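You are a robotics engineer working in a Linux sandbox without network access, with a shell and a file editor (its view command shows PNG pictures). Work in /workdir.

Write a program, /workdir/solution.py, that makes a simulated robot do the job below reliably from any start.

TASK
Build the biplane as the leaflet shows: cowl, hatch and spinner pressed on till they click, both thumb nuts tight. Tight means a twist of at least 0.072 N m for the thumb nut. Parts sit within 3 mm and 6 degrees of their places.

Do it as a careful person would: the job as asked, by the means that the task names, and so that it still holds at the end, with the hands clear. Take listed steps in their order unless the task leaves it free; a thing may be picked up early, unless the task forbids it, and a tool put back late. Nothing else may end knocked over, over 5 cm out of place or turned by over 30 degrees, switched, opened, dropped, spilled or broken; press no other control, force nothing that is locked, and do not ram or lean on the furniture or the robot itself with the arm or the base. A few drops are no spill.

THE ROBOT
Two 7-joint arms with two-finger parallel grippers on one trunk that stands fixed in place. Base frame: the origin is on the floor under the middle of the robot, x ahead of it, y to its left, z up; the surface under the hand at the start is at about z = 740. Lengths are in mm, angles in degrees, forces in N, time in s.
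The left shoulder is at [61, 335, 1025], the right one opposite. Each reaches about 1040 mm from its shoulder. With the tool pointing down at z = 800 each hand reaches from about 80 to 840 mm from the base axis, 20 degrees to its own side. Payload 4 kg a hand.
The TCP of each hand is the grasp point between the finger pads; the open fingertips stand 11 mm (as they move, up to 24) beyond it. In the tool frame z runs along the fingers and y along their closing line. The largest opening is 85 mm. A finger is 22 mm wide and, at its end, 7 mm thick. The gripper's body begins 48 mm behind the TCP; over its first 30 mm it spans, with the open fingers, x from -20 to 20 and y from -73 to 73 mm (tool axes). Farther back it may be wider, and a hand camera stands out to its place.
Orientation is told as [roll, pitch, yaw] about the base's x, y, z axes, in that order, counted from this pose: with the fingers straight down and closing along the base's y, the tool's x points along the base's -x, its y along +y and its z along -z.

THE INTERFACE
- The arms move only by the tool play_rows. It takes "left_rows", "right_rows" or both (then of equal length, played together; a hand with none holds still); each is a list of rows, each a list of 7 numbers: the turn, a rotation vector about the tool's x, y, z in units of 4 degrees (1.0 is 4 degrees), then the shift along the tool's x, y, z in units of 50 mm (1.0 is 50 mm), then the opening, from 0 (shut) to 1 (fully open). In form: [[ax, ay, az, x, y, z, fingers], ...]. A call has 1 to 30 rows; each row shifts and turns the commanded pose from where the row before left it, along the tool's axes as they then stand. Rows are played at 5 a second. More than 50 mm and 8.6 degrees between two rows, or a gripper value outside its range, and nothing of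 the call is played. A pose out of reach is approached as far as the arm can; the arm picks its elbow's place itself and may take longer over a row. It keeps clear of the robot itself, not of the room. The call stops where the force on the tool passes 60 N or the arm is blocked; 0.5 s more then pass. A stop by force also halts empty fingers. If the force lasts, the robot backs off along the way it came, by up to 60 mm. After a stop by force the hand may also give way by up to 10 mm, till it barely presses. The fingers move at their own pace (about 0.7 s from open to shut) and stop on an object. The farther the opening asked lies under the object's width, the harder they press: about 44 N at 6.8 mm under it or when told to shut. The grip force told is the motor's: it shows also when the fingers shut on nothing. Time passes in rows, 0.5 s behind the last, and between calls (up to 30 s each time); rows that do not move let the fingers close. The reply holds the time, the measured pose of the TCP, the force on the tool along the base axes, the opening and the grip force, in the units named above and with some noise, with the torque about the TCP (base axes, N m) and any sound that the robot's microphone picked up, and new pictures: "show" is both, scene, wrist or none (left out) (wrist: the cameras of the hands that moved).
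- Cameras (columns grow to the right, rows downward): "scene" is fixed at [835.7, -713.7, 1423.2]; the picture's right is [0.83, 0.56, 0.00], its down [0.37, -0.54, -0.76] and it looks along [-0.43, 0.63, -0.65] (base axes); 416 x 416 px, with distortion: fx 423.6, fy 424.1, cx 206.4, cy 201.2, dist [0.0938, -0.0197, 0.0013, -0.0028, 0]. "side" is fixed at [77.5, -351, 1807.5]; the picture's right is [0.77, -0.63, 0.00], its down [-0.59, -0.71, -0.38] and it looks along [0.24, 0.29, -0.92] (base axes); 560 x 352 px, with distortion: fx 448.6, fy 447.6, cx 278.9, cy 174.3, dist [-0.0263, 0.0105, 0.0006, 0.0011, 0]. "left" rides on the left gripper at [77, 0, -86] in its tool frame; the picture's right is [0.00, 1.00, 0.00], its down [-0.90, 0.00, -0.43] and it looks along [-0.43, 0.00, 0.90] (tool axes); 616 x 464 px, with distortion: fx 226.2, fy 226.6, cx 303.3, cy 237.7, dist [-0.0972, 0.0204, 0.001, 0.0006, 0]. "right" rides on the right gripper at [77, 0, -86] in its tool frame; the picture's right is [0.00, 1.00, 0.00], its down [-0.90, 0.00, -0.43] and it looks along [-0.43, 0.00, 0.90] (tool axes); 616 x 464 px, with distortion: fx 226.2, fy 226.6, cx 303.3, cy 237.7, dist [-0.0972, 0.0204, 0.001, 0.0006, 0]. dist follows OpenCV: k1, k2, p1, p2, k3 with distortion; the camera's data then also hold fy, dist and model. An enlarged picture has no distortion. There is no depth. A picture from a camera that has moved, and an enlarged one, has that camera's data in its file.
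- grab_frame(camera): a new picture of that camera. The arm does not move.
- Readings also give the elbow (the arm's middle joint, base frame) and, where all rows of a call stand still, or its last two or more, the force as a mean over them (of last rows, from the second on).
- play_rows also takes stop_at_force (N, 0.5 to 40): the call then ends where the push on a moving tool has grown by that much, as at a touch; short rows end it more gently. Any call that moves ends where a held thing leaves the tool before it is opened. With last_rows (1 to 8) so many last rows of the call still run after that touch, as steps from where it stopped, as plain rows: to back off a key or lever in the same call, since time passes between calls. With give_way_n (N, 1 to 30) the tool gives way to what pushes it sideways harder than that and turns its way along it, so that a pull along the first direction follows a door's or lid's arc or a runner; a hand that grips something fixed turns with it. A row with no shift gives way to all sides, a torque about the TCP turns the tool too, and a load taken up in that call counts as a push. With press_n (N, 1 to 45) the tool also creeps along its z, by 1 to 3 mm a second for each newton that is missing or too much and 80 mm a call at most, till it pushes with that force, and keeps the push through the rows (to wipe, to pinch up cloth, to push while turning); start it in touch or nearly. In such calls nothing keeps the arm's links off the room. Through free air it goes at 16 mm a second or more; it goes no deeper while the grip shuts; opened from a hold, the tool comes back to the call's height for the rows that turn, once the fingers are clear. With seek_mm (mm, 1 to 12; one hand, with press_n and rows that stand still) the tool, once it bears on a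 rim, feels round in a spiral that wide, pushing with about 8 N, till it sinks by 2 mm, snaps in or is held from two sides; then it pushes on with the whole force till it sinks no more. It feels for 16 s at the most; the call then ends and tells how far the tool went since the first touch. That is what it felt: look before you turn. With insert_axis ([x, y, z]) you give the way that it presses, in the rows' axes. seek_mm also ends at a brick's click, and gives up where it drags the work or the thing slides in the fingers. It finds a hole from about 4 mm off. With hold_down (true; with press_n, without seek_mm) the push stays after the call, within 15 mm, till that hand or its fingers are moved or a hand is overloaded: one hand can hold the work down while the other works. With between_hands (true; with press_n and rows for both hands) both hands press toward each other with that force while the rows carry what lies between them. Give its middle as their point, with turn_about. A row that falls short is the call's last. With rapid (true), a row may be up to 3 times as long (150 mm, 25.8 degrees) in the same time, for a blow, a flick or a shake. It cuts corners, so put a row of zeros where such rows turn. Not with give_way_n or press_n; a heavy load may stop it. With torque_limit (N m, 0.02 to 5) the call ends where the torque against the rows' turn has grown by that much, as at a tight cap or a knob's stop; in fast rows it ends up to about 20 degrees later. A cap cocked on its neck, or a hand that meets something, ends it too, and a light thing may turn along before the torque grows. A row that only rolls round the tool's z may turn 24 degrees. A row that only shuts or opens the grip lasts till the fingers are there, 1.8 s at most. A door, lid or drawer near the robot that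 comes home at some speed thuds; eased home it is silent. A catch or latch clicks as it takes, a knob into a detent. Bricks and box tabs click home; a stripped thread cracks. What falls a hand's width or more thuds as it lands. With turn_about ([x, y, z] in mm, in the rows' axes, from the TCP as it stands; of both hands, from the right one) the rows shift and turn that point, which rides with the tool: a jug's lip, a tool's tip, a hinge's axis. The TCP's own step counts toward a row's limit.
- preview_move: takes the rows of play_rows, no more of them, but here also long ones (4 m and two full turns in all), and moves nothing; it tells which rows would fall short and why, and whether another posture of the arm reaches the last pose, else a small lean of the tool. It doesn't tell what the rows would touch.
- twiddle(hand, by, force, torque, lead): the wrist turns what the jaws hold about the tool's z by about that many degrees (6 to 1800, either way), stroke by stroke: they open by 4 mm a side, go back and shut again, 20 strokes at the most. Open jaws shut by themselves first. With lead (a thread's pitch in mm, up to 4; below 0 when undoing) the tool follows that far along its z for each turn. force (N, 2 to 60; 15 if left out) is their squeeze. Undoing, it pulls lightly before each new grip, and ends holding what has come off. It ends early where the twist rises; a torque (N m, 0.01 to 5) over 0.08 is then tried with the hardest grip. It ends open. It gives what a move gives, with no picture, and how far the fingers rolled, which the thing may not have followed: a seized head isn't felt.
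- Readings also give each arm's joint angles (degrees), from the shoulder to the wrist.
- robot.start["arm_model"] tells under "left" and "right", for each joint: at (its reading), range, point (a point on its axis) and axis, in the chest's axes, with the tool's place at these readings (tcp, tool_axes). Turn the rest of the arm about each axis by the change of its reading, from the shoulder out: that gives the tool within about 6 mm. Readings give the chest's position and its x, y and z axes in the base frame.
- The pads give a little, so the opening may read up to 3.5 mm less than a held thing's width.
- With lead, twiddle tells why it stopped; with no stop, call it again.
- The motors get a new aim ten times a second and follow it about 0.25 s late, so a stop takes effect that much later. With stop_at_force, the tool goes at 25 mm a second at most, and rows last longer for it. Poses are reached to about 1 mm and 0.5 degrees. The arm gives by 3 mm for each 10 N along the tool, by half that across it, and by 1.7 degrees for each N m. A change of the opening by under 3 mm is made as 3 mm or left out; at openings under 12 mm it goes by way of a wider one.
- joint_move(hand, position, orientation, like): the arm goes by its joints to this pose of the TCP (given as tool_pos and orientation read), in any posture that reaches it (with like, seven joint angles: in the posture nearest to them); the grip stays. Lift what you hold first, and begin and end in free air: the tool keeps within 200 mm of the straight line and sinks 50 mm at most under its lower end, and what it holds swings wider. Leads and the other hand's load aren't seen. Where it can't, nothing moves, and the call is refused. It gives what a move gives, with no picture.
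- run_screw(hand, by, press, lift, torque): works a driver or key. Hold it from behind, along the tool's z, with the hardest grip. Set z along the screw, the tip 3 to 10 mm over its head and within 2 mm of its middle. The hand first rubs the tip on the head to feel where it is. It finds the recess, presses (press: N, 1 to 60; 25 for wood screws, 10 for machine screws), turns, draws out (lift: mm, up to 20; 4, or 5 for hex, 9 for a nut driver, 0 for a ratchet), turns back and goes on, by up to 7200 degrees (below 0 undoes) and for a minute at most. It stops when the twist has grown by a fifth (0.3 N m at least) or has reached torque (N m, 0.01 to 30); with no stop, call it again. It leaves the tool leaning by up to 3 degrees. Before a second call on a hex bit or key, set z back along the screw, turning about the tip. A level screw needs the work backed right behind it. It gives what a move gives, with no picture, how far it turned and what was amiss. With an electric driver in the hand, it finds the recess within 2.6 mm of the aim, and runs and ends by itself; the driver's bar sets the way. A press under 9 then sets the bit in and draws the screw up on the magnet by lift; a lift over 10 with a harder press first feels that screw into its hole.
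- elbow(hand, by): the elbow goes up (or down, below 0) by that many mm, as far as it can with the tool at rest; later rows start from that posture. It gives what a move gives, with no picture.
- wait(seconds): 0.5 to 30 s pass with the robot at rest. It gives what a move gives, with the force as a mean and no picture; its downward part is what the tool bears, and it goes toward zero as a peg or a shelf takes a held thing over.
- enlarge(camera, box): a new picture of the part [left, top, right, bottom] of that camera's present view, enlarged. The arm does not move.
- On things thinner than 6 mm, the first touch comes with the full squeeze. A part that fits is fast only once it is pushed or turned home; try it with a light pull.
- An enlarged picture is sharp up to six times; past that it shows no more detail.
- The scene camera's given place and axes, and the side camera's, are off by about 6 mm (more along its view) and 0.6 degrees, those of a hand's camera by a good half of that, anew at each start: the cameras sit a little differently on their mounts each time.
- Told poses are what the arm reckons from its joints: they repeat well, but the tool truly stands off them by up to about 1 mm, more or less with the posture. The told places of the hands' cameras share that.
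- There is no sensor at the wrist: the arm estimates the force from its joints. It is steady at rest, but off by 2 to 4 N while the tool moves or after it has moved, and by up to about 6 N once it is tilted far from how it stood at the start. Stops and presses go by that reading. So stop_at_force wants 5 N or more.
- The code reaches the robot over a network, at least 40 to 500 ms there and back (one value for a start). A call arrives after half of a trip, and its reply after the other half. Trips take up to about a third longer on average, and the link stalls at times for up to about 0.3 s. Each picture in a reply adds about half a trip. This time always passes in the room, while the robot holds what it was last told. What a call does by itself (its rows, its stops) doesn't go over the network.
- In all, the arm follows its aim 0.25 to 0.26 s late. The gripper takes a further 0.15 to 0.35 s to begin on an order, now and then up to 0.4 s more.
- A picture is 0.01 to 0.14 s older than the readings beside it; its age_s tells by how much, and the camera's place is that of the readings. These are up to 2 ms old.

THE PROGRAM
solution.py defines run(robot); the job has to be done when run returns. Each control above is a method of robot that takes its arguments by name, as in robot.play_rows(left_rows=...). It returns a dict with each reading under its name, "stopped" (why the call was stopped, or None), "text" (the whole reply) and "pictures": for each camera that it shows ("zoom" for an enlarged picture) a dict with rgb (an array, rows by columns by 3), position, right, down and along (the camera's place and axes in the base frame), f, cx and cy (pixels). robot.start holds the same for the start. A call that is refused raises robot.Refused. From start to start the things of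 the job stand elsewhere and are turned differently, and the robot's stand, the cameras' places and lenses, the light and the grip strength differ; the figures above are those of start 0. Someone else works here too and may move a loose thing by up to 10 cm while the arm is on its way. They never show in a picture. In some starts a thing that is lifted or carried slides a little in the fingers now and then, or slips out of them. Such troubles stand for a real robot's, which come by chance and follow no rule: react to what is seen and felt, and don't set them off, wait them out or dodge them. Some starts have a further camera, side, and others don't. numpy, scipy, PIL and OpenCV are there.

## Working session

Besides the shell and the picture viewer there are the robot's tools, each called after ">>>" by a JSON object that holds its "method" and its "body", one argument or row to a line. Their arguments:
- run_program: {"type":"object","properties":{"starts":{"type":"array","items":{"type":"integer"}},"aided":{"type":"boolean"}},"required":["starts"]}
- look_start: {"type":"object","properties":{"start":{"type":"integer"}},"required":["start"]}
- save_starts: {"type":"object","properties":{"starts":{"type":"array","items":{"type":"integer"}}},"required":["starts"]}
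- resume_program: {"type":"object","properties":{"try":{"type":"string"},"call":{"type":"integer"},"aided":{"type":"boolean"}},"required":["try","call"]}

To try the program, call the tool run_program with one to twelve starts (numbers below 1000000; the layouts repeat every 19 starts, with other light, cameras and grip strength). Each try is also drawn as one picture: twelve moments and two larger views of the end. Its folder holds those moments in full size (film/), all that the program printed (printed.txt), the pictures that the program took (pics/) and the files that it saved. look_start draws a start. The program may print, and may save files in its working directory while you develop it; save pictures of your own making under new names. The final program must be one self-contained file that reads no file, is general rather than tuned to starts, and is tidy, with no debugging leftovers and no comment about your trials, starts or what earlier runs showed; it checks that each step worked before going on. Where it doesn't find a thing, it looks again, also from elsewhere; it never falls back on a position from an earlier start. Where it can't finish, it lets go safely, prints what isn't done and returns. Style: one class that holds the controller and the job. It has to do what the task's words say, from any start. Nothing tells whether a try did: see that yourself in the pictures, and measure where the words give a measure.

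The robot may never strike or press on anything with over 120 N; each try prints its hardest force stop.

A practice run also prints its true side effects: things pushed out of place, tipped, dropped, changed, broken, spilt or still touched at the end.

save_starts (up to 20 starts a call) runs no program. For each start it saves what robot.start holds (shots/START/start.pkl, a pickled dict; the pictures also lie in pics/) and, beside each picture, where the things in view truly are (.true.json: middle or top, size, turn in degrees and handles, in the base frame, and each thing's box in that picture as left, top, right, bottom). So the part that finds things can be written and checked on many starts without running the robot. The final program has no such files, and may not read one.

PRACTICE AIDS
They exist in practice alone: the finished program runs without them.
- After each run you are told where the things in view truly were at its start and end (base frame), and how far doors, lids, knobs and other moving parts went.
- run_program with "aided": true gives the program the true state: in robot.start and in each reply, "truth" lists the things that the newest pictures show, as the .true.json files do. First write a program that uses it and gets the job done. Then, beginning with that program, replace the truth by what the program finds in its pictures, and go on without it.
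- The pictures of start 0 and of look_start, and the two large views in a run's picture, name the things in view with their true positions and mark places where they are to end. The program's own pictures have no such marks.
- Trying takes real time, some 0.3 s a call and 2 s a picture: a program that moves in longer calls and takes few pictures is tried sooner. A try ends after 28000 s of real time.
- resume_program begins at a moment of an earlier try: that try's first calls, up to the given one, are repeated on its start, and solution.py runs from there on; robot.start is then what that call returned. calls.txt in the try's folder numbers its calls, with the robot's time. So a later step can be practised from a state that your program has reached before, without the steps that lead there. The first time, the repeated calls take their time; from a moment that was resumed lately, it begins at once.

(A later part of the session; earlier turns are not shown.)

```bash
cd /workdir; ls; cat mk.sh; wc -l src/*.py; cat src/f_job.py
```

```text
__pycache__
dev
mk.sh
pics
runs
shots
solution.py
src
src_033
src_040
src_041
src_042
start0
tmp
#!/bin/bash
cd /workdir; if [ -z "$1" ]; then cat src/*.py > solution.py; else cat src/*.py dev/debug.py $1 > solution.py; fi; python3 -m py_compile solution.py
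   636 src/a_geom.py
   195 src/b_motion.py
   283 src/c_vision.py
   265 src/d_search.py
   621 src/e_handle.py
   210 src/f_job.py
  2210 total

    # ------------------------------------------------------------------------------------ the job

    def find_plane(self):
        """Looks where the plane stands after a mishap: in its chocks, or else about where it was."""
        views = list(islice(self.look_round(apply(self.plane, (50, 0, 70)), 240), 2))
        guesses = [(self.board, (3, 3, 0.4, 0.3, 0.3, 1))]
        guesses += [(self.plane @ frame(yaw=yaw), (6, 6, 2, 3, 1, 4)) for yaw in (0, -10, 10, -20, 20)]
        best = Fit(self.plane)
        for guess, spread in guesses if views else ():
            self.move_plane(guess)
            fit = self.fit(views, "fuselage", guess, spread)
            fit = self.fit(views, "fuselage", fit.pose, np.divide(spread, 2))
            if fit.score > max(GOOD_FIT, best.score + 0.03):
                best = fit
            if best.score > 0.9:
                break
        self.move_plane(best.pose)

    def put_plane_back(self):
        """Lifts the plane by its fuselage and stands it in its chocks again."""
        for hand, yaw in product(self.nearer_hands(self.plane[:3, 3]), (180, 0)):
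            grip = frame(64, 0, 44, yaw) @ DOWN @ frame(z=-fingertip(38))
            self.park(self.other(hand))
            self.opening[hand] = 60
            if self.travel(hand, self.plane @ grip @ frame(z=-45), [self.plane @ grip, self.board @ grip]):
                self.require(self.move(hand, self.plane @ grip, 4, stop_at_force=8), "the fingers met the plane")
                self.set_fingers(hand, 0)
                for goal in (raised(self.aim[hand], 16), raised(self.board @ grip, 14), self.board @ grip):
                    self.move(hand, goal, 1.5)
                self.move_plane(self.board)
                self.set_fingers(hand, 60)
                self.withdraw(hand)
                return

    def recover(self):
        self.clear_hands()
        self.find_plane()
        for _ in range(2):
            if not self.in_chocks(self.plane):
                self.put_plane_back()
                self.find_plane()

    def seen_at_seat(self, hand, name, watched):
        """Looks for a part that has been let go at its seat, and takes note of its pose there."""
        self.rest(hand)
        views, seat = self.sight(hand, name, self.poses[name], watched)
        seat = min((seat @ turn for turn in PARTS[name].alike), key=lambda pose: norm(pose - self.poses[name]))
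        for spread in ((1.5, 1.5, 1.5, 2, 2, 2), (4, 4, 4, 6, 6, 6)):
            fit = self.fit(views, name, seat, spread, frame(*middle_at(name, seat)))
            if fit.score >= GOOD_FIT:
                self.poses[name] = fit.pose
                return True
        return False

    def seen_from_side(self, name, hands=HANDS):
        for hand in hands:
            self.park(self.other(hand))
            if self.watch(hand, name, self.poses[name]) and self.seen_at_seat(hand, name, False):
                return True
        return False

    def misplacement(self, name, pose):
        """How far a part with this pose lies short of its seat, how far off it otherwise, and how much turned."""
        stood, offset = self.carrier(name)
        shift = middle_at(name, inv(stood @ offset) @ pose) - middle_of(name)
        short = max(0, -shift @ PARTS[name].way)
        return short, norm(shift + np.multiply(PARTS[name].way, short)), turn_between(name, stood @ offset, pose)

    def is_on(self, name, pose):
        short, off, turn = self.misplacement(name, pose)
        return np.hypot(short, off) < 3 and turn < 5

    def is_caught(self, name, pose):
        """Whether a part has entered its seat, but has yet to be pushed, clicked or screwed home."""
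        part, (short, off, turn) = PARTS[name], self.misplacement(name, pose)
        loose = not self.fast and (part.click or is_nut(name) or short > part.short)
        return loose and (short < part.short + 1 or has_entered(name, short)) and off < 3 and turn < 9

    def settle_upper_wing(self):
        """Makes sure that both struts' tabs are in the upper wing's slots."""
        for allowed in (1.9, 2.5, 2.8, 2.8, 2.8):
            error = inv(self.plane @ PARTS["upper wing"].seat) @ self.poses["upper wing"]
            gap, hand = max((apply(error, (0, 108 * side, 0))[2], each) for each, side in HANDS.items())
            if not allowed < gap < 10:
                break
            self.straighten(hand)
            self.require(self.seen_from_side("upper wing", (hand, self.other(hand))), "the upper wing is not seen")
        self.require(gap < 2.8, "a strut is not in its slot in the upper wing")

    def check_seat(self, name, hand, watched, again):
        """Makes sure that a part sits in its place.  What has clicked or got tight is there, even unseen, and
        what has been pushed home again needs only to be seen there."""
        if not (hand and self.seen_at_seat(hand, name, watched) or self.seen_from_side(name) or self.fast):
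            self.lose(name)
            raise RuntimeError(f"the {name} is not to be seen on the plane")
        if name == "upper wing":
            self.settle_upper_wing()
        pose = self.poses[name]
        home = again and (not PARTS[name].click or self.misplacement(name, pose)[0] < 1)
        self.require(home or not self.is_caught(name, pose), f"the {name} is not home yet")
        self.require(self.fast or self.is_on(name, pose), f"the {name} does not sit in its place")

    def take_up(self, name):
        """Gets a part into a hand so that it can be mounted, and gives that hand and its plan.  If it lies
        badly for that, it may only be laid better; then there are none."""
        lying = self.poses[name]
        choice = self.choose(name, self.plans(name, lying, self.plane @ PARTS[name].seat))
        if choice:
            self.pick(choice[0], name, *choice[1:])
            return choice[:2]
        stubborn = is_flat(name) or len(self.tried) > 4
        taken = self.turn_over(name) if stubborn and awkwardness(name, lying[2, :3]) > 45 else None
        if not (taken or self.shift(name) or self.nudge(name)):
            self.lose(name)
            raise RuntimeError(f"no hand can get at the {name}")
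        return taken

    def clear_nuts(self):
        """Takes a nut from where the wings would cover it; False if there is none to take."""
        return any(self.shift(nut) for nut in list(filter(is_nut, self.poses))
                   if clearance([self.poses[nut][:3, 3] + (0, 0, 116)], self.finished_plane(), 65) < 65)

    def grip_in_place(self, name):
        choice = self.choose(name, self.plans(name, self.poses[name], self.plane @ PARTS[name].seat))
        self.require(choice, f"no hand can get at the {name}")
        self.grasp(choice[0], name, *choice[1:])
        return choice[0]

    def attempt(self, name):
        """One go at a part, from wherever an earlier one has left it."""
        if "wing" in name and self.clear_nuts():
            return
        hand, watched, pose = None, False, self.poses[name]
        caught = self.is_caught(name, pose)
        if caught:
            hand = self.grip_in_place(name)
            if not is_nut(name):
                self.drive_home(hand, shifted(self.aim[hand], self.way_in(name) * self.misplacement(name, pose)[0]))
        elif not (self.fast or self.is_on(name, pose)):
            taken = self.take_up(name)
            if not taken:
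                return
            hand, watched = taken[0], self.insert(*taken)
        if hand:
            (self.screw_down if is_nut(name) else self.release)(hand)
            self.withdraw(hand)
        self.check_seat(name, hand, watched and not is_nut(name), caught)
        self.mounted.append(name)

    def clear_hands(self):
        """Lets go of what a hand still holds, and takes both hands away from the work."""
        for hand in sorted(HANDS, key=lambda each: each in self.held):
            load = self.held.get(hand)
            if load and any(test(load.name, self.tool(hand) @ load.pose) for test in (self.is_on, self.is_caught)):
                self.release(hand)
                self.withdraw(hand)
            elif load:
                self.lay_down(hand)
            elif self.tool(hand)[2, 3] < self.safe_height(hand):
                self.set_fingers(hand, max(self.opening[hand], self.width(hand) + 6))
                self.withdraw(hand)
            self.park(hand)

    def mount(self, name):
        self.clicked = self.fast = troubled = False
        self.tried = []
        for _ in range(20):
            try:
                if troubled:
                    self.recover()
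                troubled = False
                if not (self.search(name) or self.search(name)):
                    print(f"The {name} is not to be found.")
                    return False
                self.attempt(name)
            except (RuntimeError, self.robot.Refused) as trouble:
                print(f"{name}: {trouble}")
                troubled = True
            if name in self.mounted:
                return True
        return False

    def prepare(self):
        """Finds the board and how the cameras sit on the hands."""
        self.require(self.find_board(), "the board is not to be found")
        self.require(all(self.calibrate(hand) for hand in HANDS), "the fuselage is not to be made out")

    def persist(self, step):
        """Tries a step up to three times; False if it never worked."""
        for _ in range(3):
            try:
                step()
                return True
            except (RuntimeError, self.robot.Refused) as trouble:
                print(f"{step.__name__}: {trouble}")
        return False

    def build(self):
        if self.persist(self.prepare):
            for name in PARTS:
                if not self.mount(name):
                    break
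            self.persist(self.clear_hands)
        left = [name for name in PARTS if name not in self.mounted]
        print("Not done: " + ", ".join(left) if left else "The biplane is built.")


def run(robot):
    BiplaneBuilder(robot).build()
```

```bash
cd /workdir; cat src/e_handle.py
```

```text
    # ---------------------------------------------------------------------------- taking a part

    def corners(self, name, pose):
        return apply(pose, PARTS[name].shape.corners)

    def room(self, name, tool, width, margin):
        """By how much the fingers can open round a part of this width; 0 if the hand does not fit."""
        things = self.scene(name) + [(GROUND, self.board)]

        def fits(opening):
            return clearance(apply(tool, hand_points(min(round(opening), FULL_OPENING))), things, 3) >= margin

        if not fits(width) or clearance(points_of(things), [(WRIST, tool)], 3) < margin:
            return 0
        return next((gap for gap in (16, 10, 6) if fits(width + gap)), 0)

    def plans(self, name, lying, seat=None, beside=None, spare=False):
        """The ways to take a part as it lies and to bring it to its seat, best first, one from each side.
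        Either may be None: that end is then in the air, where there may be another hand's grip beside it."""
        part, grips = PARTS[name], [grip for grip in grips_of(name) if grip.spare or not spare]
        tools, costs = np.array([grip.tool for grip in grips]), np.array([grip.cost for grip in grips])
        facing = (part.holds[0].pose @ DOWN)[:3, 0]     # the side on which the hand's camera had best be
        if is_nut(name) and lying is not None:          # so that the other camera sees it between the fingers
            facing = (0, HANDS[self.nearer_hands(lying[:3, 3])[0]], 0)
        options = []
        for pose, target in product(*([None] if each is None else [each @ turn for turn in part.alike]
                                      for each in (lying, seat))):
            cost = costs.copy()
            for end, most in ((pose, 62), (target, 1 if is_nut(name) else 31 if part.click else 62)):
                if end is not None:
                    lean = angle_between((end @ tools)[:, :3, 2], DOWNWARD)
                    cost += np.where(lean < most, 0.4 * lean, np.inf)
            if target is not None:
                cost += 10 * (1 - (target @ tools)[:, :3, 0] @ seat[:3, :3] @ facing)
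            if beside is not None:
                cost += 0.5 * angle_between(tools[:, :3, 2], beside.tool[:3, 2])
            options += [(cost[i], grips[i], pose, target) for i in np.flatnonzero(cost < np.inf)]
        options.sort(key=lambda option: option[0])
        rooms, offered = {}, []

        def room(end, grip, margin):
            if end is None:
                return 16
            key = ((end @ grip.tool).round(1) + 0).tobytes(), margin
            if key not in rooms:
                rooms[key] = self.room(name, end @ grip.tool, grip.width, margin)
            return rooms[key]

        for margin, least in ((2.0, 10), (0.9, 6)):
            for _, grip, pose, target in options:
                turns = np.concatenate([(end @ grip.tool)[:3, :3] for end in (pose, target) if end is not None])
                if any(np.abs(turns - each).max() < 0.1 for each in offered):
                    continue
                gap = room(target, grip, 0.9) and room(pose, grip, margin)
                if gap >= least and (beside is None or hands_apart(grip, beside)):
                    offered.append(turns)
                    yield Plan(grip, pose, target, gap)

    def behind(self, tool, width):
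        """The nearest pose behind this one from which the hand can go straight up."""
        poses = [tool @ frame(z=-back) for back in (45, 75, 110)]
        points = hand_points(min(round(width) + 6, FULL_OPENING)) + (0, 0, 4)
        return next((pose for pose in poses if not hidden(apply(pose, points), (0, 0, 1e6), self.scene()).any()),
                    poses[0])

    def choose(self, name, plans, hands=None):
        """The first plan that an arm can follow, with that hand and its route; None if there is none.  Those
        of a kind that has been tried twice are put back."""
        def kind(plan):
            lean = angle_between((plan.pose @ plan.grip.tool)[:3, 2], DOWNWARD)
            return round(awkwardness(name, plan.pose[2, :3]) / 30), round(lean / 15), plan.grip.width

        hands = hands or self.nearer_hands(self.poses[name][:3, 3], name)
        for hand in filter(self.wound_up, hands):
            self.park(hand)
        while batch := list(islice(plans, 8)):
            for hand, plan in product(hands, sorted(batch, key=lambda each: self.tried.count(kind(each)) // 2)):
                self.park(self.other(hand))
                grasp = plan.pose @ plan.grip.tool
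                later = None if plan.target is None else self.deepest(name, plan.target @ plan.grip.tool)
                legs = self.route(hand, self.behind(grasp, plan.grip.width + plan.gap), [grasp], later)
                if legs:
                    self.tried.append(kind(plan))
                    return hand, plan, legs
        return None

    def approach(self, hand, plan, legs):
        self.opening[hand] = min(plan.grip.width + plan.gap, FULL_OPENING)
        legs = legs + [(plan.pose @ plan.grip.tool @ frame(z=-45), None)]
        self.require(self.follow(hand, legs), "the arm did not get to the part")
        self.rest(hand)

    def close_on(self, hand, name, pose, grip):
        """Goes in from just behind a part and grips it."""
        grasp = pose @ grip.tool
        self.move(hand, grasp @ frame(z=-35))
        if not self.move(hand, grasp, 4, stop_at_force=8):
            for each in [each for each in self.poses if each not in self.mounted and PARTS[each].stand is None]:
                self.lose(each)
            raise RuntimeError(f"the fingers met something on their way to the {name}")
        self.set_fingers(hand, 0)
        self.require(max(1.5, grip.width - 4) < self.width(hand) < grip.width + min(4, 1 + grip.width / 8),
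                     f"the fingers missed the {name}")
        x, _, z = (inv(self.tool(hand)) @ grasp)[:3, 3]
        self.held[hand] = Load(name, frame(x, 0, z) @ inv(grip.tool), self.width(hand))

    def grasp(self, hand, name, plan, legs):
        """Grips a part by a plan, after a last look at it from close by."""
        self.approach(hand, plan, legs)
        view, middle = self.look(hand, self.corners(name, plan.pose)), frame(*middle_at(name, plan.pose))
        fit = self.fit([view], name, plan.pose, (2.5, 2.5, 0.3, 0.2, 0.2, 3), middle)
        if fit.score < 0.75:
            leaning = self.fit([view], name, plan.pose, (2.5, 2.5, 0.8, 4, 4, 4), middle)
            fit = leaning if leaning.score > fit.score + 0.12 else fit
        self.lose(name)
        self.require(fit.score >= GOOD_FIT, f"the {name} is not where it was")
        self.close_on(hand, name, fit.pose, plan.grip)
        del self.lost[name]

    def way_out(self, hand):
        """The shift that takes a gripped part off its peg or seat, or from under what hangs over it."""
        name, held, width = self.held[hand]
        part, pose = PARTS[name], self.aim[hand] @ held
        places = [self.plane @ part.seat] + ([self.board @ part.stand] if part.way == AFT else [])
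        if any(norm((pose - place)[:3, 3]) < part.depth + 3 for place in places):
            return self.way_in(name) * -max(18, part.depth + 4)
        points = np.r_[apply(pose, part.shape.points), apply(self.aim[hand], hand_points(round(width)))]
        others = points_of(self.scene())

        def covered(shift):
            return any(hidden(others, (0, 0, -1e6), [(part.shape, shifted(pose, shift + play))]).any()
                       for play in ring((0, 0, 0), 2, count=6))

        def free(shift):
            return min(clearance(points + shift * (share, share, 1), self.scene(), 10) for share in (0.3, 0.6, 1))

        for distance in (15, 30, 45, 70) if covered(np.zeros(3)) else ():
            shifts = [shift for shift in ring((0, 0, 3), distance, count=12) if not covered(shift) and free(shift) > 0]
            if shifts:
                return max(shifts, key=free)
        return np.zeros(3)

    def pick(self, hand, name, plan, legs):
        self.grasp(hand, name, plan, legs)
        start, shift = self.aim[hand], self.way_out(hand)
        for goal in (raised(start, shift[2]), shifted(start, shift), raised(shifted(start, shift), 24)):
            if not np.allclose(goal, self.aim[hand]):
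                self.move(hand, goal, 3.5)

    # ------------------------------------------------------------------ bettering how a part lies

    def finished_plane(self):
        """The (shape, pose) of the parts as they will sit on the plane."""
        return [(part.shape, self.plane @ part.seat) for part in PARTS.values()]

    def free_spots(self, hand):
        """Three places on the mat, handy for this hand, with much room round them now and later."""
        things, home = self.scene() + self.finished_plane(), (430, HANDS[hand] * 150, self.board[2, 3])
        spots = [apply(self.board, (x, y, 0)) for x in range(-100, 161, 20) for y in range(-340, 341, 20)]
        spots.sort(key=lambda spot: 0.1 * norm(spot - home)
                   - clearance([spot + (0, 0, z) for z in (5, 30, 116)], things, 80))
        chosen = []
        for spot in spots:
            if len(chosen) < 3 and all(norm(spot - each) > 70 for each in chosen):
                chosen.append(spot)
        return chosen

    def resting_places(self, hand):
        """The poses in which a hand's load can be laid down, best first.  A wing goes back on its rests."""
        name, held, width = self.held[hand]
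        part, places = PARTS[name], []
        if name.endswith(("wing", "tailplane")) and angle_between(inv(held)[2, :3], DOWNWARD) < 50:
            places.append((-1, self.board @ part.stand))
        for (rank, spot), (cost, pose) in product(enumerate(self.free_spots(hand)), ways_down(name, held, width)):
            places += [(cost + 8 * rank + abs(spin) / 30, frame(*spot, heading(self.aim[hand] @ DOWN) + spin) @ pose)
                       for spin in range(-150, 181, 30)]
        for cost, place in sorted(places, key=lambda entry: entry[0]):
            tool, load = place @ inv(held), apply(place, part.shape.points)
            points = np.r_[load, apply(tool, hand_points(round(width) + 10))]
            if (self.room(name, tool, width, 0) and (cost < 0 or clearance(load, self.scene()) > 8)
                    and all(clearance(points + (0, 0, z), self.scene(), 6) > 5 for z in range(20, 140, 12))):
                yield place

    def lay_down(self, hand):
        """Lowers what the hand holds onto a free place, or else where it is, and lets go."""
        name, held, _ = self.held[hand]
        self.park(self.other(hand))
        blocked = []
        for place in islice(self.resting_places(hand), 120):
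            goal, spot = place @ inv(held), middle_at(name, place)
            legs = all(norm(spot - each) > 50 for each in blocked) and self.route(hand, raised(goal, 15), [goal])
            if legs and self.follow(hand, legs[:-1]):
                if self.move(hand, raised(goal, 15), 5, stop_at_force=10):
                    break
                blocked.append(spot)
        else:
            goal = raised(self.aim[hand], self.board[2, 3] - self.aim[hand][2, 3])
        self.rest(hand)
        self.push(hand, raised(goal, -4))
        self.release(hand)
        self.lose(name)
        self.withdraw(hand)

    def shift(self, name):
        """Lays a part down in a better posture or on a better place; False if no hand can get at it."""
        def cost(plan):
            down = min(cost for cost, _ in ways_down(name, inv(plan.grip.tool), plan.grip.width))
            lean = angle_between((plan.pose @ plan.grip.tool)[:3, 2], DOWNWARD)
            return down + plan.grip.cost / 2 + lean / 8 - plan.gap

        choice = self.choose(name, iter(sorted(self.plans(name, self.poses[name]), key=cost)))
        if choice:
            hand, plan, legs = choice
            self.pick(hand, name, plan, legs)
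            self.lay_down(hand)
        return choice is not None

    def sweeps(self, name):
        """The ways to push a part into the open with the shut fingers, best first: the tool's pose behind
        it, and the push."""
        part = PARTS[name].shape, self.poses[name]
        points, middle = apply(part[1], part[0].points), middle_at(name, part[1])
        things, fingers = self.scene(name) + [(GROUND, self.board)], hand_points(0)
        level, top, touching, sweeps = self.ground(middle), points[:, 2].max(), clearance(points, things, 0), []
        for yaw in range(0, 360, 20):
            way = frame(yaw=yaw)[:3, 0]
            if min(clearance(points + way * far, things) for far in range(8, 41, 8)) < touching - 0.5:
                continue
            merit = clearance(points + way * 40, self.scene(name), 40) - max(beyond_mat(
                apply(inv(self.board), middle + way * 40)), -30)
            for turn, lean in product(range(0, 360, 90), (0, 30, -30, 55)):
                tool = frame(yaw=yaw + turn, pitch=lean) @ DOWN
                cloud = apply(tool, fingers)
                tips = cloud[cloud[:, 2] < cloud[:, 2].min() + 3]
                for height in np.arange(level + 1, max(top - 2, level + 1.1), 4):
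                    place = np.r_[middle[:2] - tips.mean(axis=0)[:2], height - tips[:, 2].min()]
                    low = (cloud + place)[cloud[:, 2] + place[2] < top + 2]
                    place -= way * ((low @ way).max() - (points @ way).min() + 3)
                    swept = np.concatenate([cloud + place + way * far for far in range(0, 46, 5)])
                    if clearance(swept, things, 3) > 1.5 and clearance(swept, [part], 0) < -1.2:
                        sweeps.append((merit - abs(lean) / 3 - (height - level), shifted(tool, place), way * 45))
                        break
        return [sweep[1:] for sweep in sorted(sweeps, key=lambda sweep: -sweep[0])]

    def nudge(self, name):
        """Pushes a part that no grip fits round into the open; False if that cannot be done either."""
        def kind(push):
            return tuple(np.rint(push / 45))

        sweeps = sorted(self.sweeps(name), key=lambda sweep: self.tried.count(kind(sweep[1])))
        for hand, (start, push) in product(self.nearer_hands(self.poses[name][:3, 3]), sweeps[:40]):
            self.park(self.other(hand))
            self.opening[hand] = 0.0
            if self.travel(hand, start @ frame(z=-35), [start, shifted(start, push)]):
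                self.tried.append(kind(push))
                self.poses[name] = shifted(self.poses[name], push)
                self.lose(name)
                if self.move(hand, start, 4, stop_at_force=8):
                    self.move(hand, shifted(start, push), 3, stop_at_force=8)
                self.withdraw(hand)
                return True
        return False

    def meetings(self, giver, plan):
        """The poses in the air in which a hand can hold out its load for the other to take it by a plan."""
        name, held, _ = self.held[giver]
< truncated lines 268-366 >
...e of where the fuselage was seen.  In its chocks it stands level, and if it has gone
        lengthwise by more than its play, the board has slid with it."""
        if self.in_chocks(pose):
            pose = frame(*pose[:2, 3], self.board[2, 3], heading(pose))
            along = (inv(self.board) @ pose)[0, 3]
            slide = self.board[:3, 0] * (along - np.clip(along, -1.5, 1.5))
            self.board = shifted(self.board, slide)
            for name in set(self.poses) - set(self.mounted):
                self.poses[name] = shifted(self.poses[name], slide)
        for name in self.mounted:
            self.poses[name] = pose @ inv(self.plane) @ self.poses[name]
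        self.plane = pose

    def in_chocks(self, pose):
        _, across, height, roll, _, yaw = to_step(inv(self.board) @ pose)
        return abs(across) < 6 and height < 2 and abs(roll) < 1.5 and abs(yaw) < 2

    def watch(self, hand, name, pose, seat=None):
        """Brings this free hand's camera to where it sees a part from the side, clear of the other hand,
        which may be about to take it from this pose to a seat; False if it cannot."""
        other = self.other(hand)
        body = hand_shape(round(self.width(other)), None)
        busy = [(body, self.tool(other)), (PARTS[name].shape, pose)]
        if seat is not None:
            busy.append((body, seat @ inv(pose) @ self.tool(other)))
        options = []
        for swing, tilt in product((0, 25, -25), (22, 8)):
            yaw = heading(self.plane) + HANDS[hand] * (swing - 90)
            tool = self.viewpoint(hand, middle_at(name, pose), 310, yaw, tilt, 38)
            view = self.planned_view(hand, tool)
            seen, _ = self.edge_points(view, PARTS[name].shape, pose, self.in_the_way(view, name), 1)
            if clearance(apply(tool, hand_points(FULL_OPENING)), busy + self.scene()) >= 20:
                options.append((len(seen) * (1 - abs(swing) / 200) * (1 + tilt / 60), tool))
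        self.opening[hand] = FULL_OPENING
        options.sort(key=lambda option: -option[0])
        return any(self.travel(hand, tool) for _, tool in options)

    def look_at_seat(self, hand, name, pose):
        """A picture of a part and of the edges that lie nearest to its seat, both lengthwise and across."""
        onto, (stood, offset) = PARTS[name].onto, self.carrier(name)
        view = self.planned_view(hand, self.tool(hand))
        points, directions = self.edge_points(view, shape_of(onto), stood, self.in_the_way(view, onto), 1)
        order = np.argsort(norm(points - middle_at(name, offset), axis=1))
        marks = [points[order[np.abs(directions[order, axis]) > 0.8][:80]] for axis in (0, 1)]
        return self.look(hand, np.r_[self.corners(name, pose), apply(stood, np.concatenate(marks))], 6)

    def sight(self, hand, name, pose, watched):
        """Pictures of a part at or near its seat, the more telling one first, and that seat, all as this hand's
        arm reckons places."""
        onto, (stood, offset) = PARTS[name].onto, self.carrier(name)
        views = [self.look_at_seat(each, name, pose) for each in (hand, self.other(hand))[:1 + watched]]

        def fit(view, guess, play):
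            spread = play, play, 0.4 if view.hand == hand else 0.8, 0.3, 0.3, play / 3
            return self.fit([view], onto, guess, spread, guess @ offset)

        for play in (1.5, 6):
            fits = [fit(view, stood, play) for view in views]
            seen = [each for each in fits if each.score >= GOOD_FIT + 0.05 and each.doubt < 1]
            if seen:
                break
        self.require(seen, f"the {onto} is not to be seen in its place")
        best = min(seen, key=lambda each: max(each.doubt, 0.6))
        fits = [each if each is best else fit(view, best.pose, 1.2) for view, each in zip(views, fits)]
        poses = [each.pose if each.score >= GOOD_FIT else best.pose for each in fits]
        stood = poses[0]
        views = [view._replace(camera=stood @ inv(each) @ view.camera) for view, each in zip(views, poses)]
        if onto in PARTS:
            self.move_plane(shifted(self.plane, ((stood - self.poses[onto]) @ offset)[:3, 3] * (1, 1, 0)))
            self.poses[onto] = stood
        else:
            self.move_plane(stood)
        seat = levelled(stood @ offset) if is_nut(name) else stood @ offset
        return views if best is fits[0] else views[::-1], seat

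    def measure_load(self, hand, views, unsure=False):
        """Finds how the part really lies in the fingers, where it may have slid or turned."""
        load, tool = self.held[hand], next(view.tool for view in views if view.hand == hand)
        pads = tool @ frame(z=fingertip(load.width) - 6)
        swivel = 0.05 if is_nut(load.name) else 1      # a nut's lean is not to be seen in the dark
        rocking = 5 if unsure or load.width > 40 else 0.6      # what is held by its thin edges can also rock
        skew = 4 if unsure else 0.8

        def fit(guess, spread):
            return self.fit(views, load.name, guess, np.repeat((1, swivel), 3) * spread, pads)

        best = first = fit(tool @ load.pose, (2, 0.4, 2, 0.4, 3, 0.4))
        for turn in (0, -14, 14, -30, 30) if first.score < 0.78 else ():
            rough = fit(pads @ frame(pitch=turn * swivel) @ inv(pads) @ tool @ load.pose, (5, 0.5, 5, rocking, 7, skew))
            fine = fit(rough.pose, (1, 0.3, 1, rocking / 4, 1.5, skew / 3))
            if fine.score > first.score + 0.05 and fine.support > best.support:
                best = fine
        if views[0].hand != hand:       # its place is then wanted as the other camera has it
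            other = self.fit(views[:1], load.name, best.pose, (1, 1, 1, 0.05, 0.05, 0.05), pads)
            best = best._replace(pose=other.pose) if other.score >= GOOD_FIT + 0.05 else best
        change = to_step(inv(pads) @ best.pose @ inv(tool @ load.pose) @ pads)
        slid = norm(change[:3]) > 3 or norm(change[3:]) > 4
        self.held[hand] = load._replace(pose=inv(tool) @ best.pose)
        self.require(best.score >= GOOD_FIT + (0.12 if slid else -0.05), f"the {load.name} is unclear in the fingers")

    def carrier_gave_way(self, hand, name):
        """Whether a part has tipped the plane instead of going into its slot."""
        onto, (stood, offset) = PARTS[name].onto, self.carrier(name)
        views = [self.look_at_seat(hand, name, stood @ offset)]
        fit = self.fit(views, onto, stood, (0.6, 1.5, 0.5, 2.5, 0.3, 0.5), self.plane)
        return fit.score < GOOD_FIT or ((stood - fit.pose) @ offset)[2, 3] > 2.5

    def drive_home(self, hand, goal):
        """Pushes the part in, feeling its way where it sticks, and gives how far it stays short of goal."""
        name = self.held[hand].name
        part, way, left = PARTS[name], self.way_in(name), np.inf
        self.rest(hand)
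        self.clicked = False
        for _ in range(6):
            self.push(hand, self.deepest(name, goal))
            before, left = left, (goal - self.tool(hand))[:3, 3] @ way
            if left < part.short or left > before - 1 or part.way[1] and not has_entered(name, left):
                break
            self.wiggle(hand, way, 1.6 if left > part.depth - 3 else 1.3 if part.click else 0.6)
        if part.click and (left < part.short or self.clicked):
            self.press(hand, goal, way, part.click)
            left = min(left, (goal - self.tool(hand))[:3, 3] @ way)
        self.move(hand, shifted(goal, -way * left), 5)
        return left

    def lower_upper_wing(self, hand, goal):
        """Like drive_home.  As the lower wings droop, the struts lean outward; so once on its studs the wing
        goes down at one end after the other, each time drawn to that side."""
        left = self.drive_home(hand, raised(goal, 11)) + 11
        if has_entered("upper wing", left):
            seat = goal @ self.held[hand].pose
            for y, z, roll in ((2, 7, 0), (2, 4.3, -1.4), (-2, 4.3, -1.4), (-2, 1.5, 0), (0, 1, 0)):
                self.move(hand, seat @ frame(0, y, z, roll=roll) @ inv(seat) @ goal, 0.6)
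        return left

    def feed(self, hand, goal):
        """Puts the part in from just before its seat; False if it did not enter.  What has entered is not
        pulled out again, as the plane might come along."""
        name = self.held[hand].name
        part = PARTS[name]
        for distance in (5, 2):
            self.rest(hand)
            self.move(hand, shifted(goal, -self.way_in(name) * (part.depth + distance)), 2)
        left = (self.lower_upper_wing if name == "upper wing" else self.drive_home)(hand, goal)
        entered = left < part.short or has_entered(name, left)
        return self.fast or entered and not (part.beyond < 0 and self.carrier_gave_way(hand, name))

    def insert(self, hand, plan):
        """Lines the part up by both cameras and puts it in; if it does not go, anew and a little aside."""
        name = self.held[hand].name
        part, way = PARTS[name], self.way_in(name)
        turn, goal = inv(self.plane @ part.seat) @ plan.target, plan.target @ inv(self.held[hand].pose)
        for unwind, forth in product((False, True), (1, -1, 0)):
            aside = self.plane[:3, :3] @ np.multiply(part.aside, (forth, 1, 1))
            lookout = shifted(goal, aside - way * (part.depth + 12))
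            if unwind and forth == 1:
                self.park(hand, True)
            if self.travel(hand, lookout, [self.deepest(name, goal)]):
                break
        else:
            raise RuntimeError("the arm did not get to the plane")
        watched = self.watch(self.other(hand), name, lookout @ self.held[hand].pose, plan.target)
        across = self.plane[:3, [axis for axis in (2, 0, 1) if not part.way[axis]]]
        for size, aside in product((1.1, 2.2), ((0, 0), (1, 0), (-1, 0), (0, 1), (0, -1))):
            self.rest(hand)
            views, seat = self.sight(hand, name, self.tool(hand) @ self.held[hand].pose, watched)
            self.measure_load(hand, views)
            goal = shifted(seat @ turn @ inv(self.held[hand].pose), across @ aside * size)
            self.require(self.room(name, goal, self.held[hand].width, -1 - size * any(aside)),
                         f"the {name} lies askew in the fingers")
            hover = shifted(goal, -way * (part.depth + 8))
            above = raised(hover, max(0, lookout[2, 3] - hover[2, 3]))
            self.require(self.follow(hand, [(above, None), (hover, None)]), "the arm did not get to the seat")
            if self.feed(hand, goal):
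                return watched
            self.move(hand, hover, 3)
            self.follow(hand, [(above, None), (lookout, None)])
        raise RuntimeError(f"the {name} does not go home")

    def release(self, hand):
        load = self.held.pop(hand)
        self.poses[load.name] = self.tool(hand) @ load.pose
        self.set_fingers(hand, load.width + np.clip(self.room(load.name, self.tool(hand), load.width, 0.5), 6, 10))

    def withdraw(self, hand):
        self.move(hand, self.behind(self.aim[hand], self.width(hand)), 8)

    def hold_plane(self, hand):
        """Grips the upper wing across its chord, near its tip, with the hand leaning away from the plane.  The
        grip also sets the wing square on its studs."""
        side, chord, wing = HANDS[hand], PARTS["upper wing"].holds[0].width, self.poses["upper wing"]
        tip, skew = frame(5, side * 136, 2), np.clip(heading(wing) - heading(self.plane), -1, 1)
        self.opening[hand] = chord + 18
        for lean in (45, 52, 38):
            grip = tip @ frame(yaw=-90 * side, pitch=-lean) @ DOWN @ frame(z=9 - fingertip(chord))
            tool = wing @ grip
            if self.room("upper wing", tool, chord, 2) and self.travel(hand, tool @ frame(z=-45), [tool]):
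                break
        else:
            raise RuntimeError(f"the {hand} hand cannot get at the upper wing")
        self.rest(hand)
        view = self.look(hand, apply(wing @ tip, box(-30, 30, -50, 30, 0, 6)))
        fit = self.fit([view], "upper wing", wing, (2, 1, 0.7, 0.1, 0.1, 0.2), wing @ tip)
        tool = (fit.pose if fit.score >= GOOD_FIT else wing) @ frame(yaw=-skew) @ grip
        self.move(hand, tool @ frame(z=-30))
        self.rest(hand)
        self.require(self.move(hand, tool, 4, stop_at_force=8), "the fingers met the upper wing")
        self.set_fingers(hand, 0)
        self.require(abs(self.width(hand) - chord) < 4, "the fingers missed the upper wing")

    def straighten(self, hand):
        """Takes the strut on this side by its edges, pushes the lower wing home with it and leans it inward, so
        that its tab passes under its slot in the upper wing."""
        name = hand + " strut"
        plans = (plan for plan in self.plans(name, self.plane @ PARTS[name].seat) if plan.grip.width > 10)
        choice = self.choose(name, plans, [hand])
        self.require(choice, f"no hand can get at the {name}")
        _, plan, legs = choice
        self.approach(hand, plan, legs)
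        self.close_on(hand, name, plan.pose, plan.grip)
        inward = self.way_in(hand + " wing")
        self.push(hand, shifted(self.aim[hand], inward * 7))
        foot = frame(*(self.tool(hand) @ self.held[hand].pose)[:3, 3] - inward, heading(self.plane))
        start = shifted(self.tool(hand), -inward)
        for lean in (0, 3.8, 1.5):
            self.move(hand, foot @ frame(roll=HANDS[hand] * lean) @ inv(foot) @ start, 0.3)
        self.release(hand)
        self.withdraw(hand)

    def screw_down(self, hand):
        """Runs a nut down its stud, till the wrist has felt the full twist twice in a row.  The other hand
        keeps the plane from turning along."""
        helper, start = self.other(hand), self.aim[hand]
        load = self.held[hand]
        self.hold_plane(helper)
        del self.held[hand]
        self.poses[load.name] = start @ load.pose
        stood, offset = self.carrier(load.name)
        thread = np.clip((self.poses[load.name] - stood @ offset)[2, 3] + 0.5, 0, THREAD)
        turned, stops = 0.0, 0
        for _ in range(14):
            self.note(self.robot.twiddle(hand=hand, by=90 if stops else 450, force=15, torque=TIGHT, lead=PITCH))
            self.aim[hand], self.opening[hand] = self.tool(hand), load.width + 9
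            turned += float(self.reading.get("fingers rolled") or 0)
            sunk = min(turned / 360 * PITCH, thread)
            self.poses[load.name] = raised(start @ load.pose, -sunk)
            stopped = self.reading["stopped"] or ""
            stops = stops + 1 if "torque" in stopped else 0
            if stops == 2 or "nothing" in stopped:
                break
            spin = heading(self.tool(hand) @ DOWN) - heading(start @ DOWN)
            self.move(hand, start @ frame(z=sunk, yaw=-spin), 2)
        self.fast = stops == 2
        self.set_fingers(helper, self.width(helper) + 18)
        self.withdraw(helper)
        self.require(self.fast, f"the {load.name} does not get tight")
```

```bash
cd /workdir; sed -n 265,368p src/e_handle.py
```

```text
    def meetings(self, giver, plan):
        """The poses in the air in which a hand can hold out its load for the other to take it by a plan."""
        name, held, _ = self.held[giver]
        first, last = inv(held), plan.grip.tool
        turn = np.eye(4)
        turn[:3, :3] = Rotation.align_vectors([(0, -HANDS[giver], 0), DOWNWARD], [
            (first - last)[:3, 2], (first + last)[:3, 2] - first[:3, 0] / 20], [100, 1])[0].as_matrix()
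        for pitch, y in product((0, 40, -40, 90, -90), (-170, 170, 0)):
            place = frame(440, self.board[1, 3] + y, self.board[2, 3] + max(225, 120 + size_of(name) / 2), pitch=pitch)
            pose = place @ turn @ frame(*-middle_of(name))
            points = [apply(pose @ tool, hand_points(FULL_OPENING)) for tool in (first, last)]
            if clearance(np.concatenate([*points, apply(pose, PARTS[name].shape.points)]), self.scene()) > 20:
                yield pose

    def takings(self, taker, name, beside):
        """The plans by which a hand can take a part over from the grip beside, and bring it to its seat."""
        plans = islice(self.plans(name, None, self.plane @ PARTS[name].seat, beside), 6)
        return (plan for plan in plans if self.route(taker, self.deepest(name, plan.target @ plan.grip.tool)))

    def hand_over(self, giver):
        """Passes a part to the other hand, and gives that hand's plan."""
        taker, (name, held, width) = self.other(giver), self.held[giver]
        plans = self.takings(taker, name, Grip(inv(held), width))
        for plan, pose in ((plan, pose) for plan in plans for pose in self.meetings(giver, plan)):
            grasp = pose @ plan.grip.tool
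            legs = self.route(taker, grasp @ frame(z=-130), [grasp], plan.target @ plan.grip.tool)
            if legs and self.travel(giver, pose @ inv(held), [pose @ inv(held) @ frame(z=-130)]):
                break
        else:
            raise RuntimeError(f"the hands cannot meet to turn the {name} over")
        self.opening[taker] = plan.grip.width + 16
        self.require(self.follow(taker, legs + [(grasp @ frame(z=-55), None)]), "the hands did not meet")
        self.rest(taker)
        pose = self.tool(giver) @ held
        self.measure_load(giver, [self.look(hand, self.corners(name, pose)) for hand in (taker, giver)], True)
        held = self.held[giver].pose
        self.require(hands_apart(plan.grip, Grip(inv(held), width), 0), f"the {name} lies askew in the fingers")
        self.close_on(taker, name, self.tool(giver) @ held, plan.grip)
        del self.held[giver]
        self.set_fingers(giver, width + 12)
        self.withdraw(giver)
        self.move(giver, self.aim[giver] @ frame(z=-85))
        self.park(giver)
        return plan

    def turn_over(self, name):
        """Takes up a part that lies the wrong way up with one hand, and takes it over with the other.
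        Gives that hand and its plan; None if it cannot be done."""
        for taker in self.nearer_hands(self.poses[name][:3, 3], name):
            giver = self.other(taker)
            self.park(giver)
            plans = islice(self.plans(name, self.poses[name], spare=True), 12)
            choice = self.choose(name, (plan for plan in plans if any(self.takings(taker, name, plan.grip))), [giver])
            if choice:
                self.pick(giver, name, *choice[1:])
                return taker, self.hand_over(giver)
        return None

    # --------------------------------------------------------------------------- putting a part on

    def way_in(self, name):
        return self.plane[:3, :3] @ PARTS[name].way

    def deepest(self, name, goal):
        """Where the push that brings a part to goal aims."""
        return shifted(goal, self.way_in(name) * PARTS[name].beyond)

    def push(self, hand, goal):
        """Creeps to goal; False if it touched something on the way."""
        distance = norm(goal[:3, 3] - self.aim[hand][:3, 3])
        return self.move(hand, goal, max(1.0, distance / 29), stop_at_force=TOUCH)

    def wiggle(self, hand, way, radius):
        """Feels for the way in: with a light push, it circles and turns to and fro."""
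        start, across = self.aim[hand], null_space([way])
        depth = 2.5 if way[2] < -0.5 else 1.0      # sideways the arm is stiffer, and the plane less firm
        legs = []
        for step in range(1, 25):
            angle, size = step * np.pi / 4, max(np.sin(step * np.pi / 24), 0) ** 0.7
            shift = way * min(step, depth) + across @ (np.cos(angle), np.sin(angle)) * radius * size
            rocking = from_step(np.r_[0, 0, 0, way @ start[:3, :3] * np.sin(angle * 2 / 3) * size * 1.5])
            legs.append((shifted(start, shift) @ rocking, None))
        self.follow(hand, legs)

    def press(self, hand, goal, way, limit):
        """Presses on step by step until a click is heard; gives up at the limit, in N, or past the goal."""
        idle, step = self.force(hand), 2.0 if way[2] < -0.5 else 0.7
        for _ in range(30):
            if self.clicked or (idle - self.force(hand)) @ way > limit or (self.tool(hand) - goal)[:3, 3] @ way > 5:
                break
            self.move(hand, shifted(self.aim[hand], way * step))
        self.fast = self.clicked

    def carrier(self, name):
        """The pose of the thing that takes a part, and the part's seat in that thing's frame."""
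        part = PARTS[name]
        if part.onto in PARTS:
            return self.poses[part.onto], inv(PARTS[part.onto].seat) @ part.seat
        return self.plane, part.seat

    def move_plane(self, pose):
        """Takes note of where the fuselage was seen.  In its chocks it stands level, and if it has gone
        lengthwise by more than its play, the board has slid with it."""
        if self.in_chocks(pose):
```

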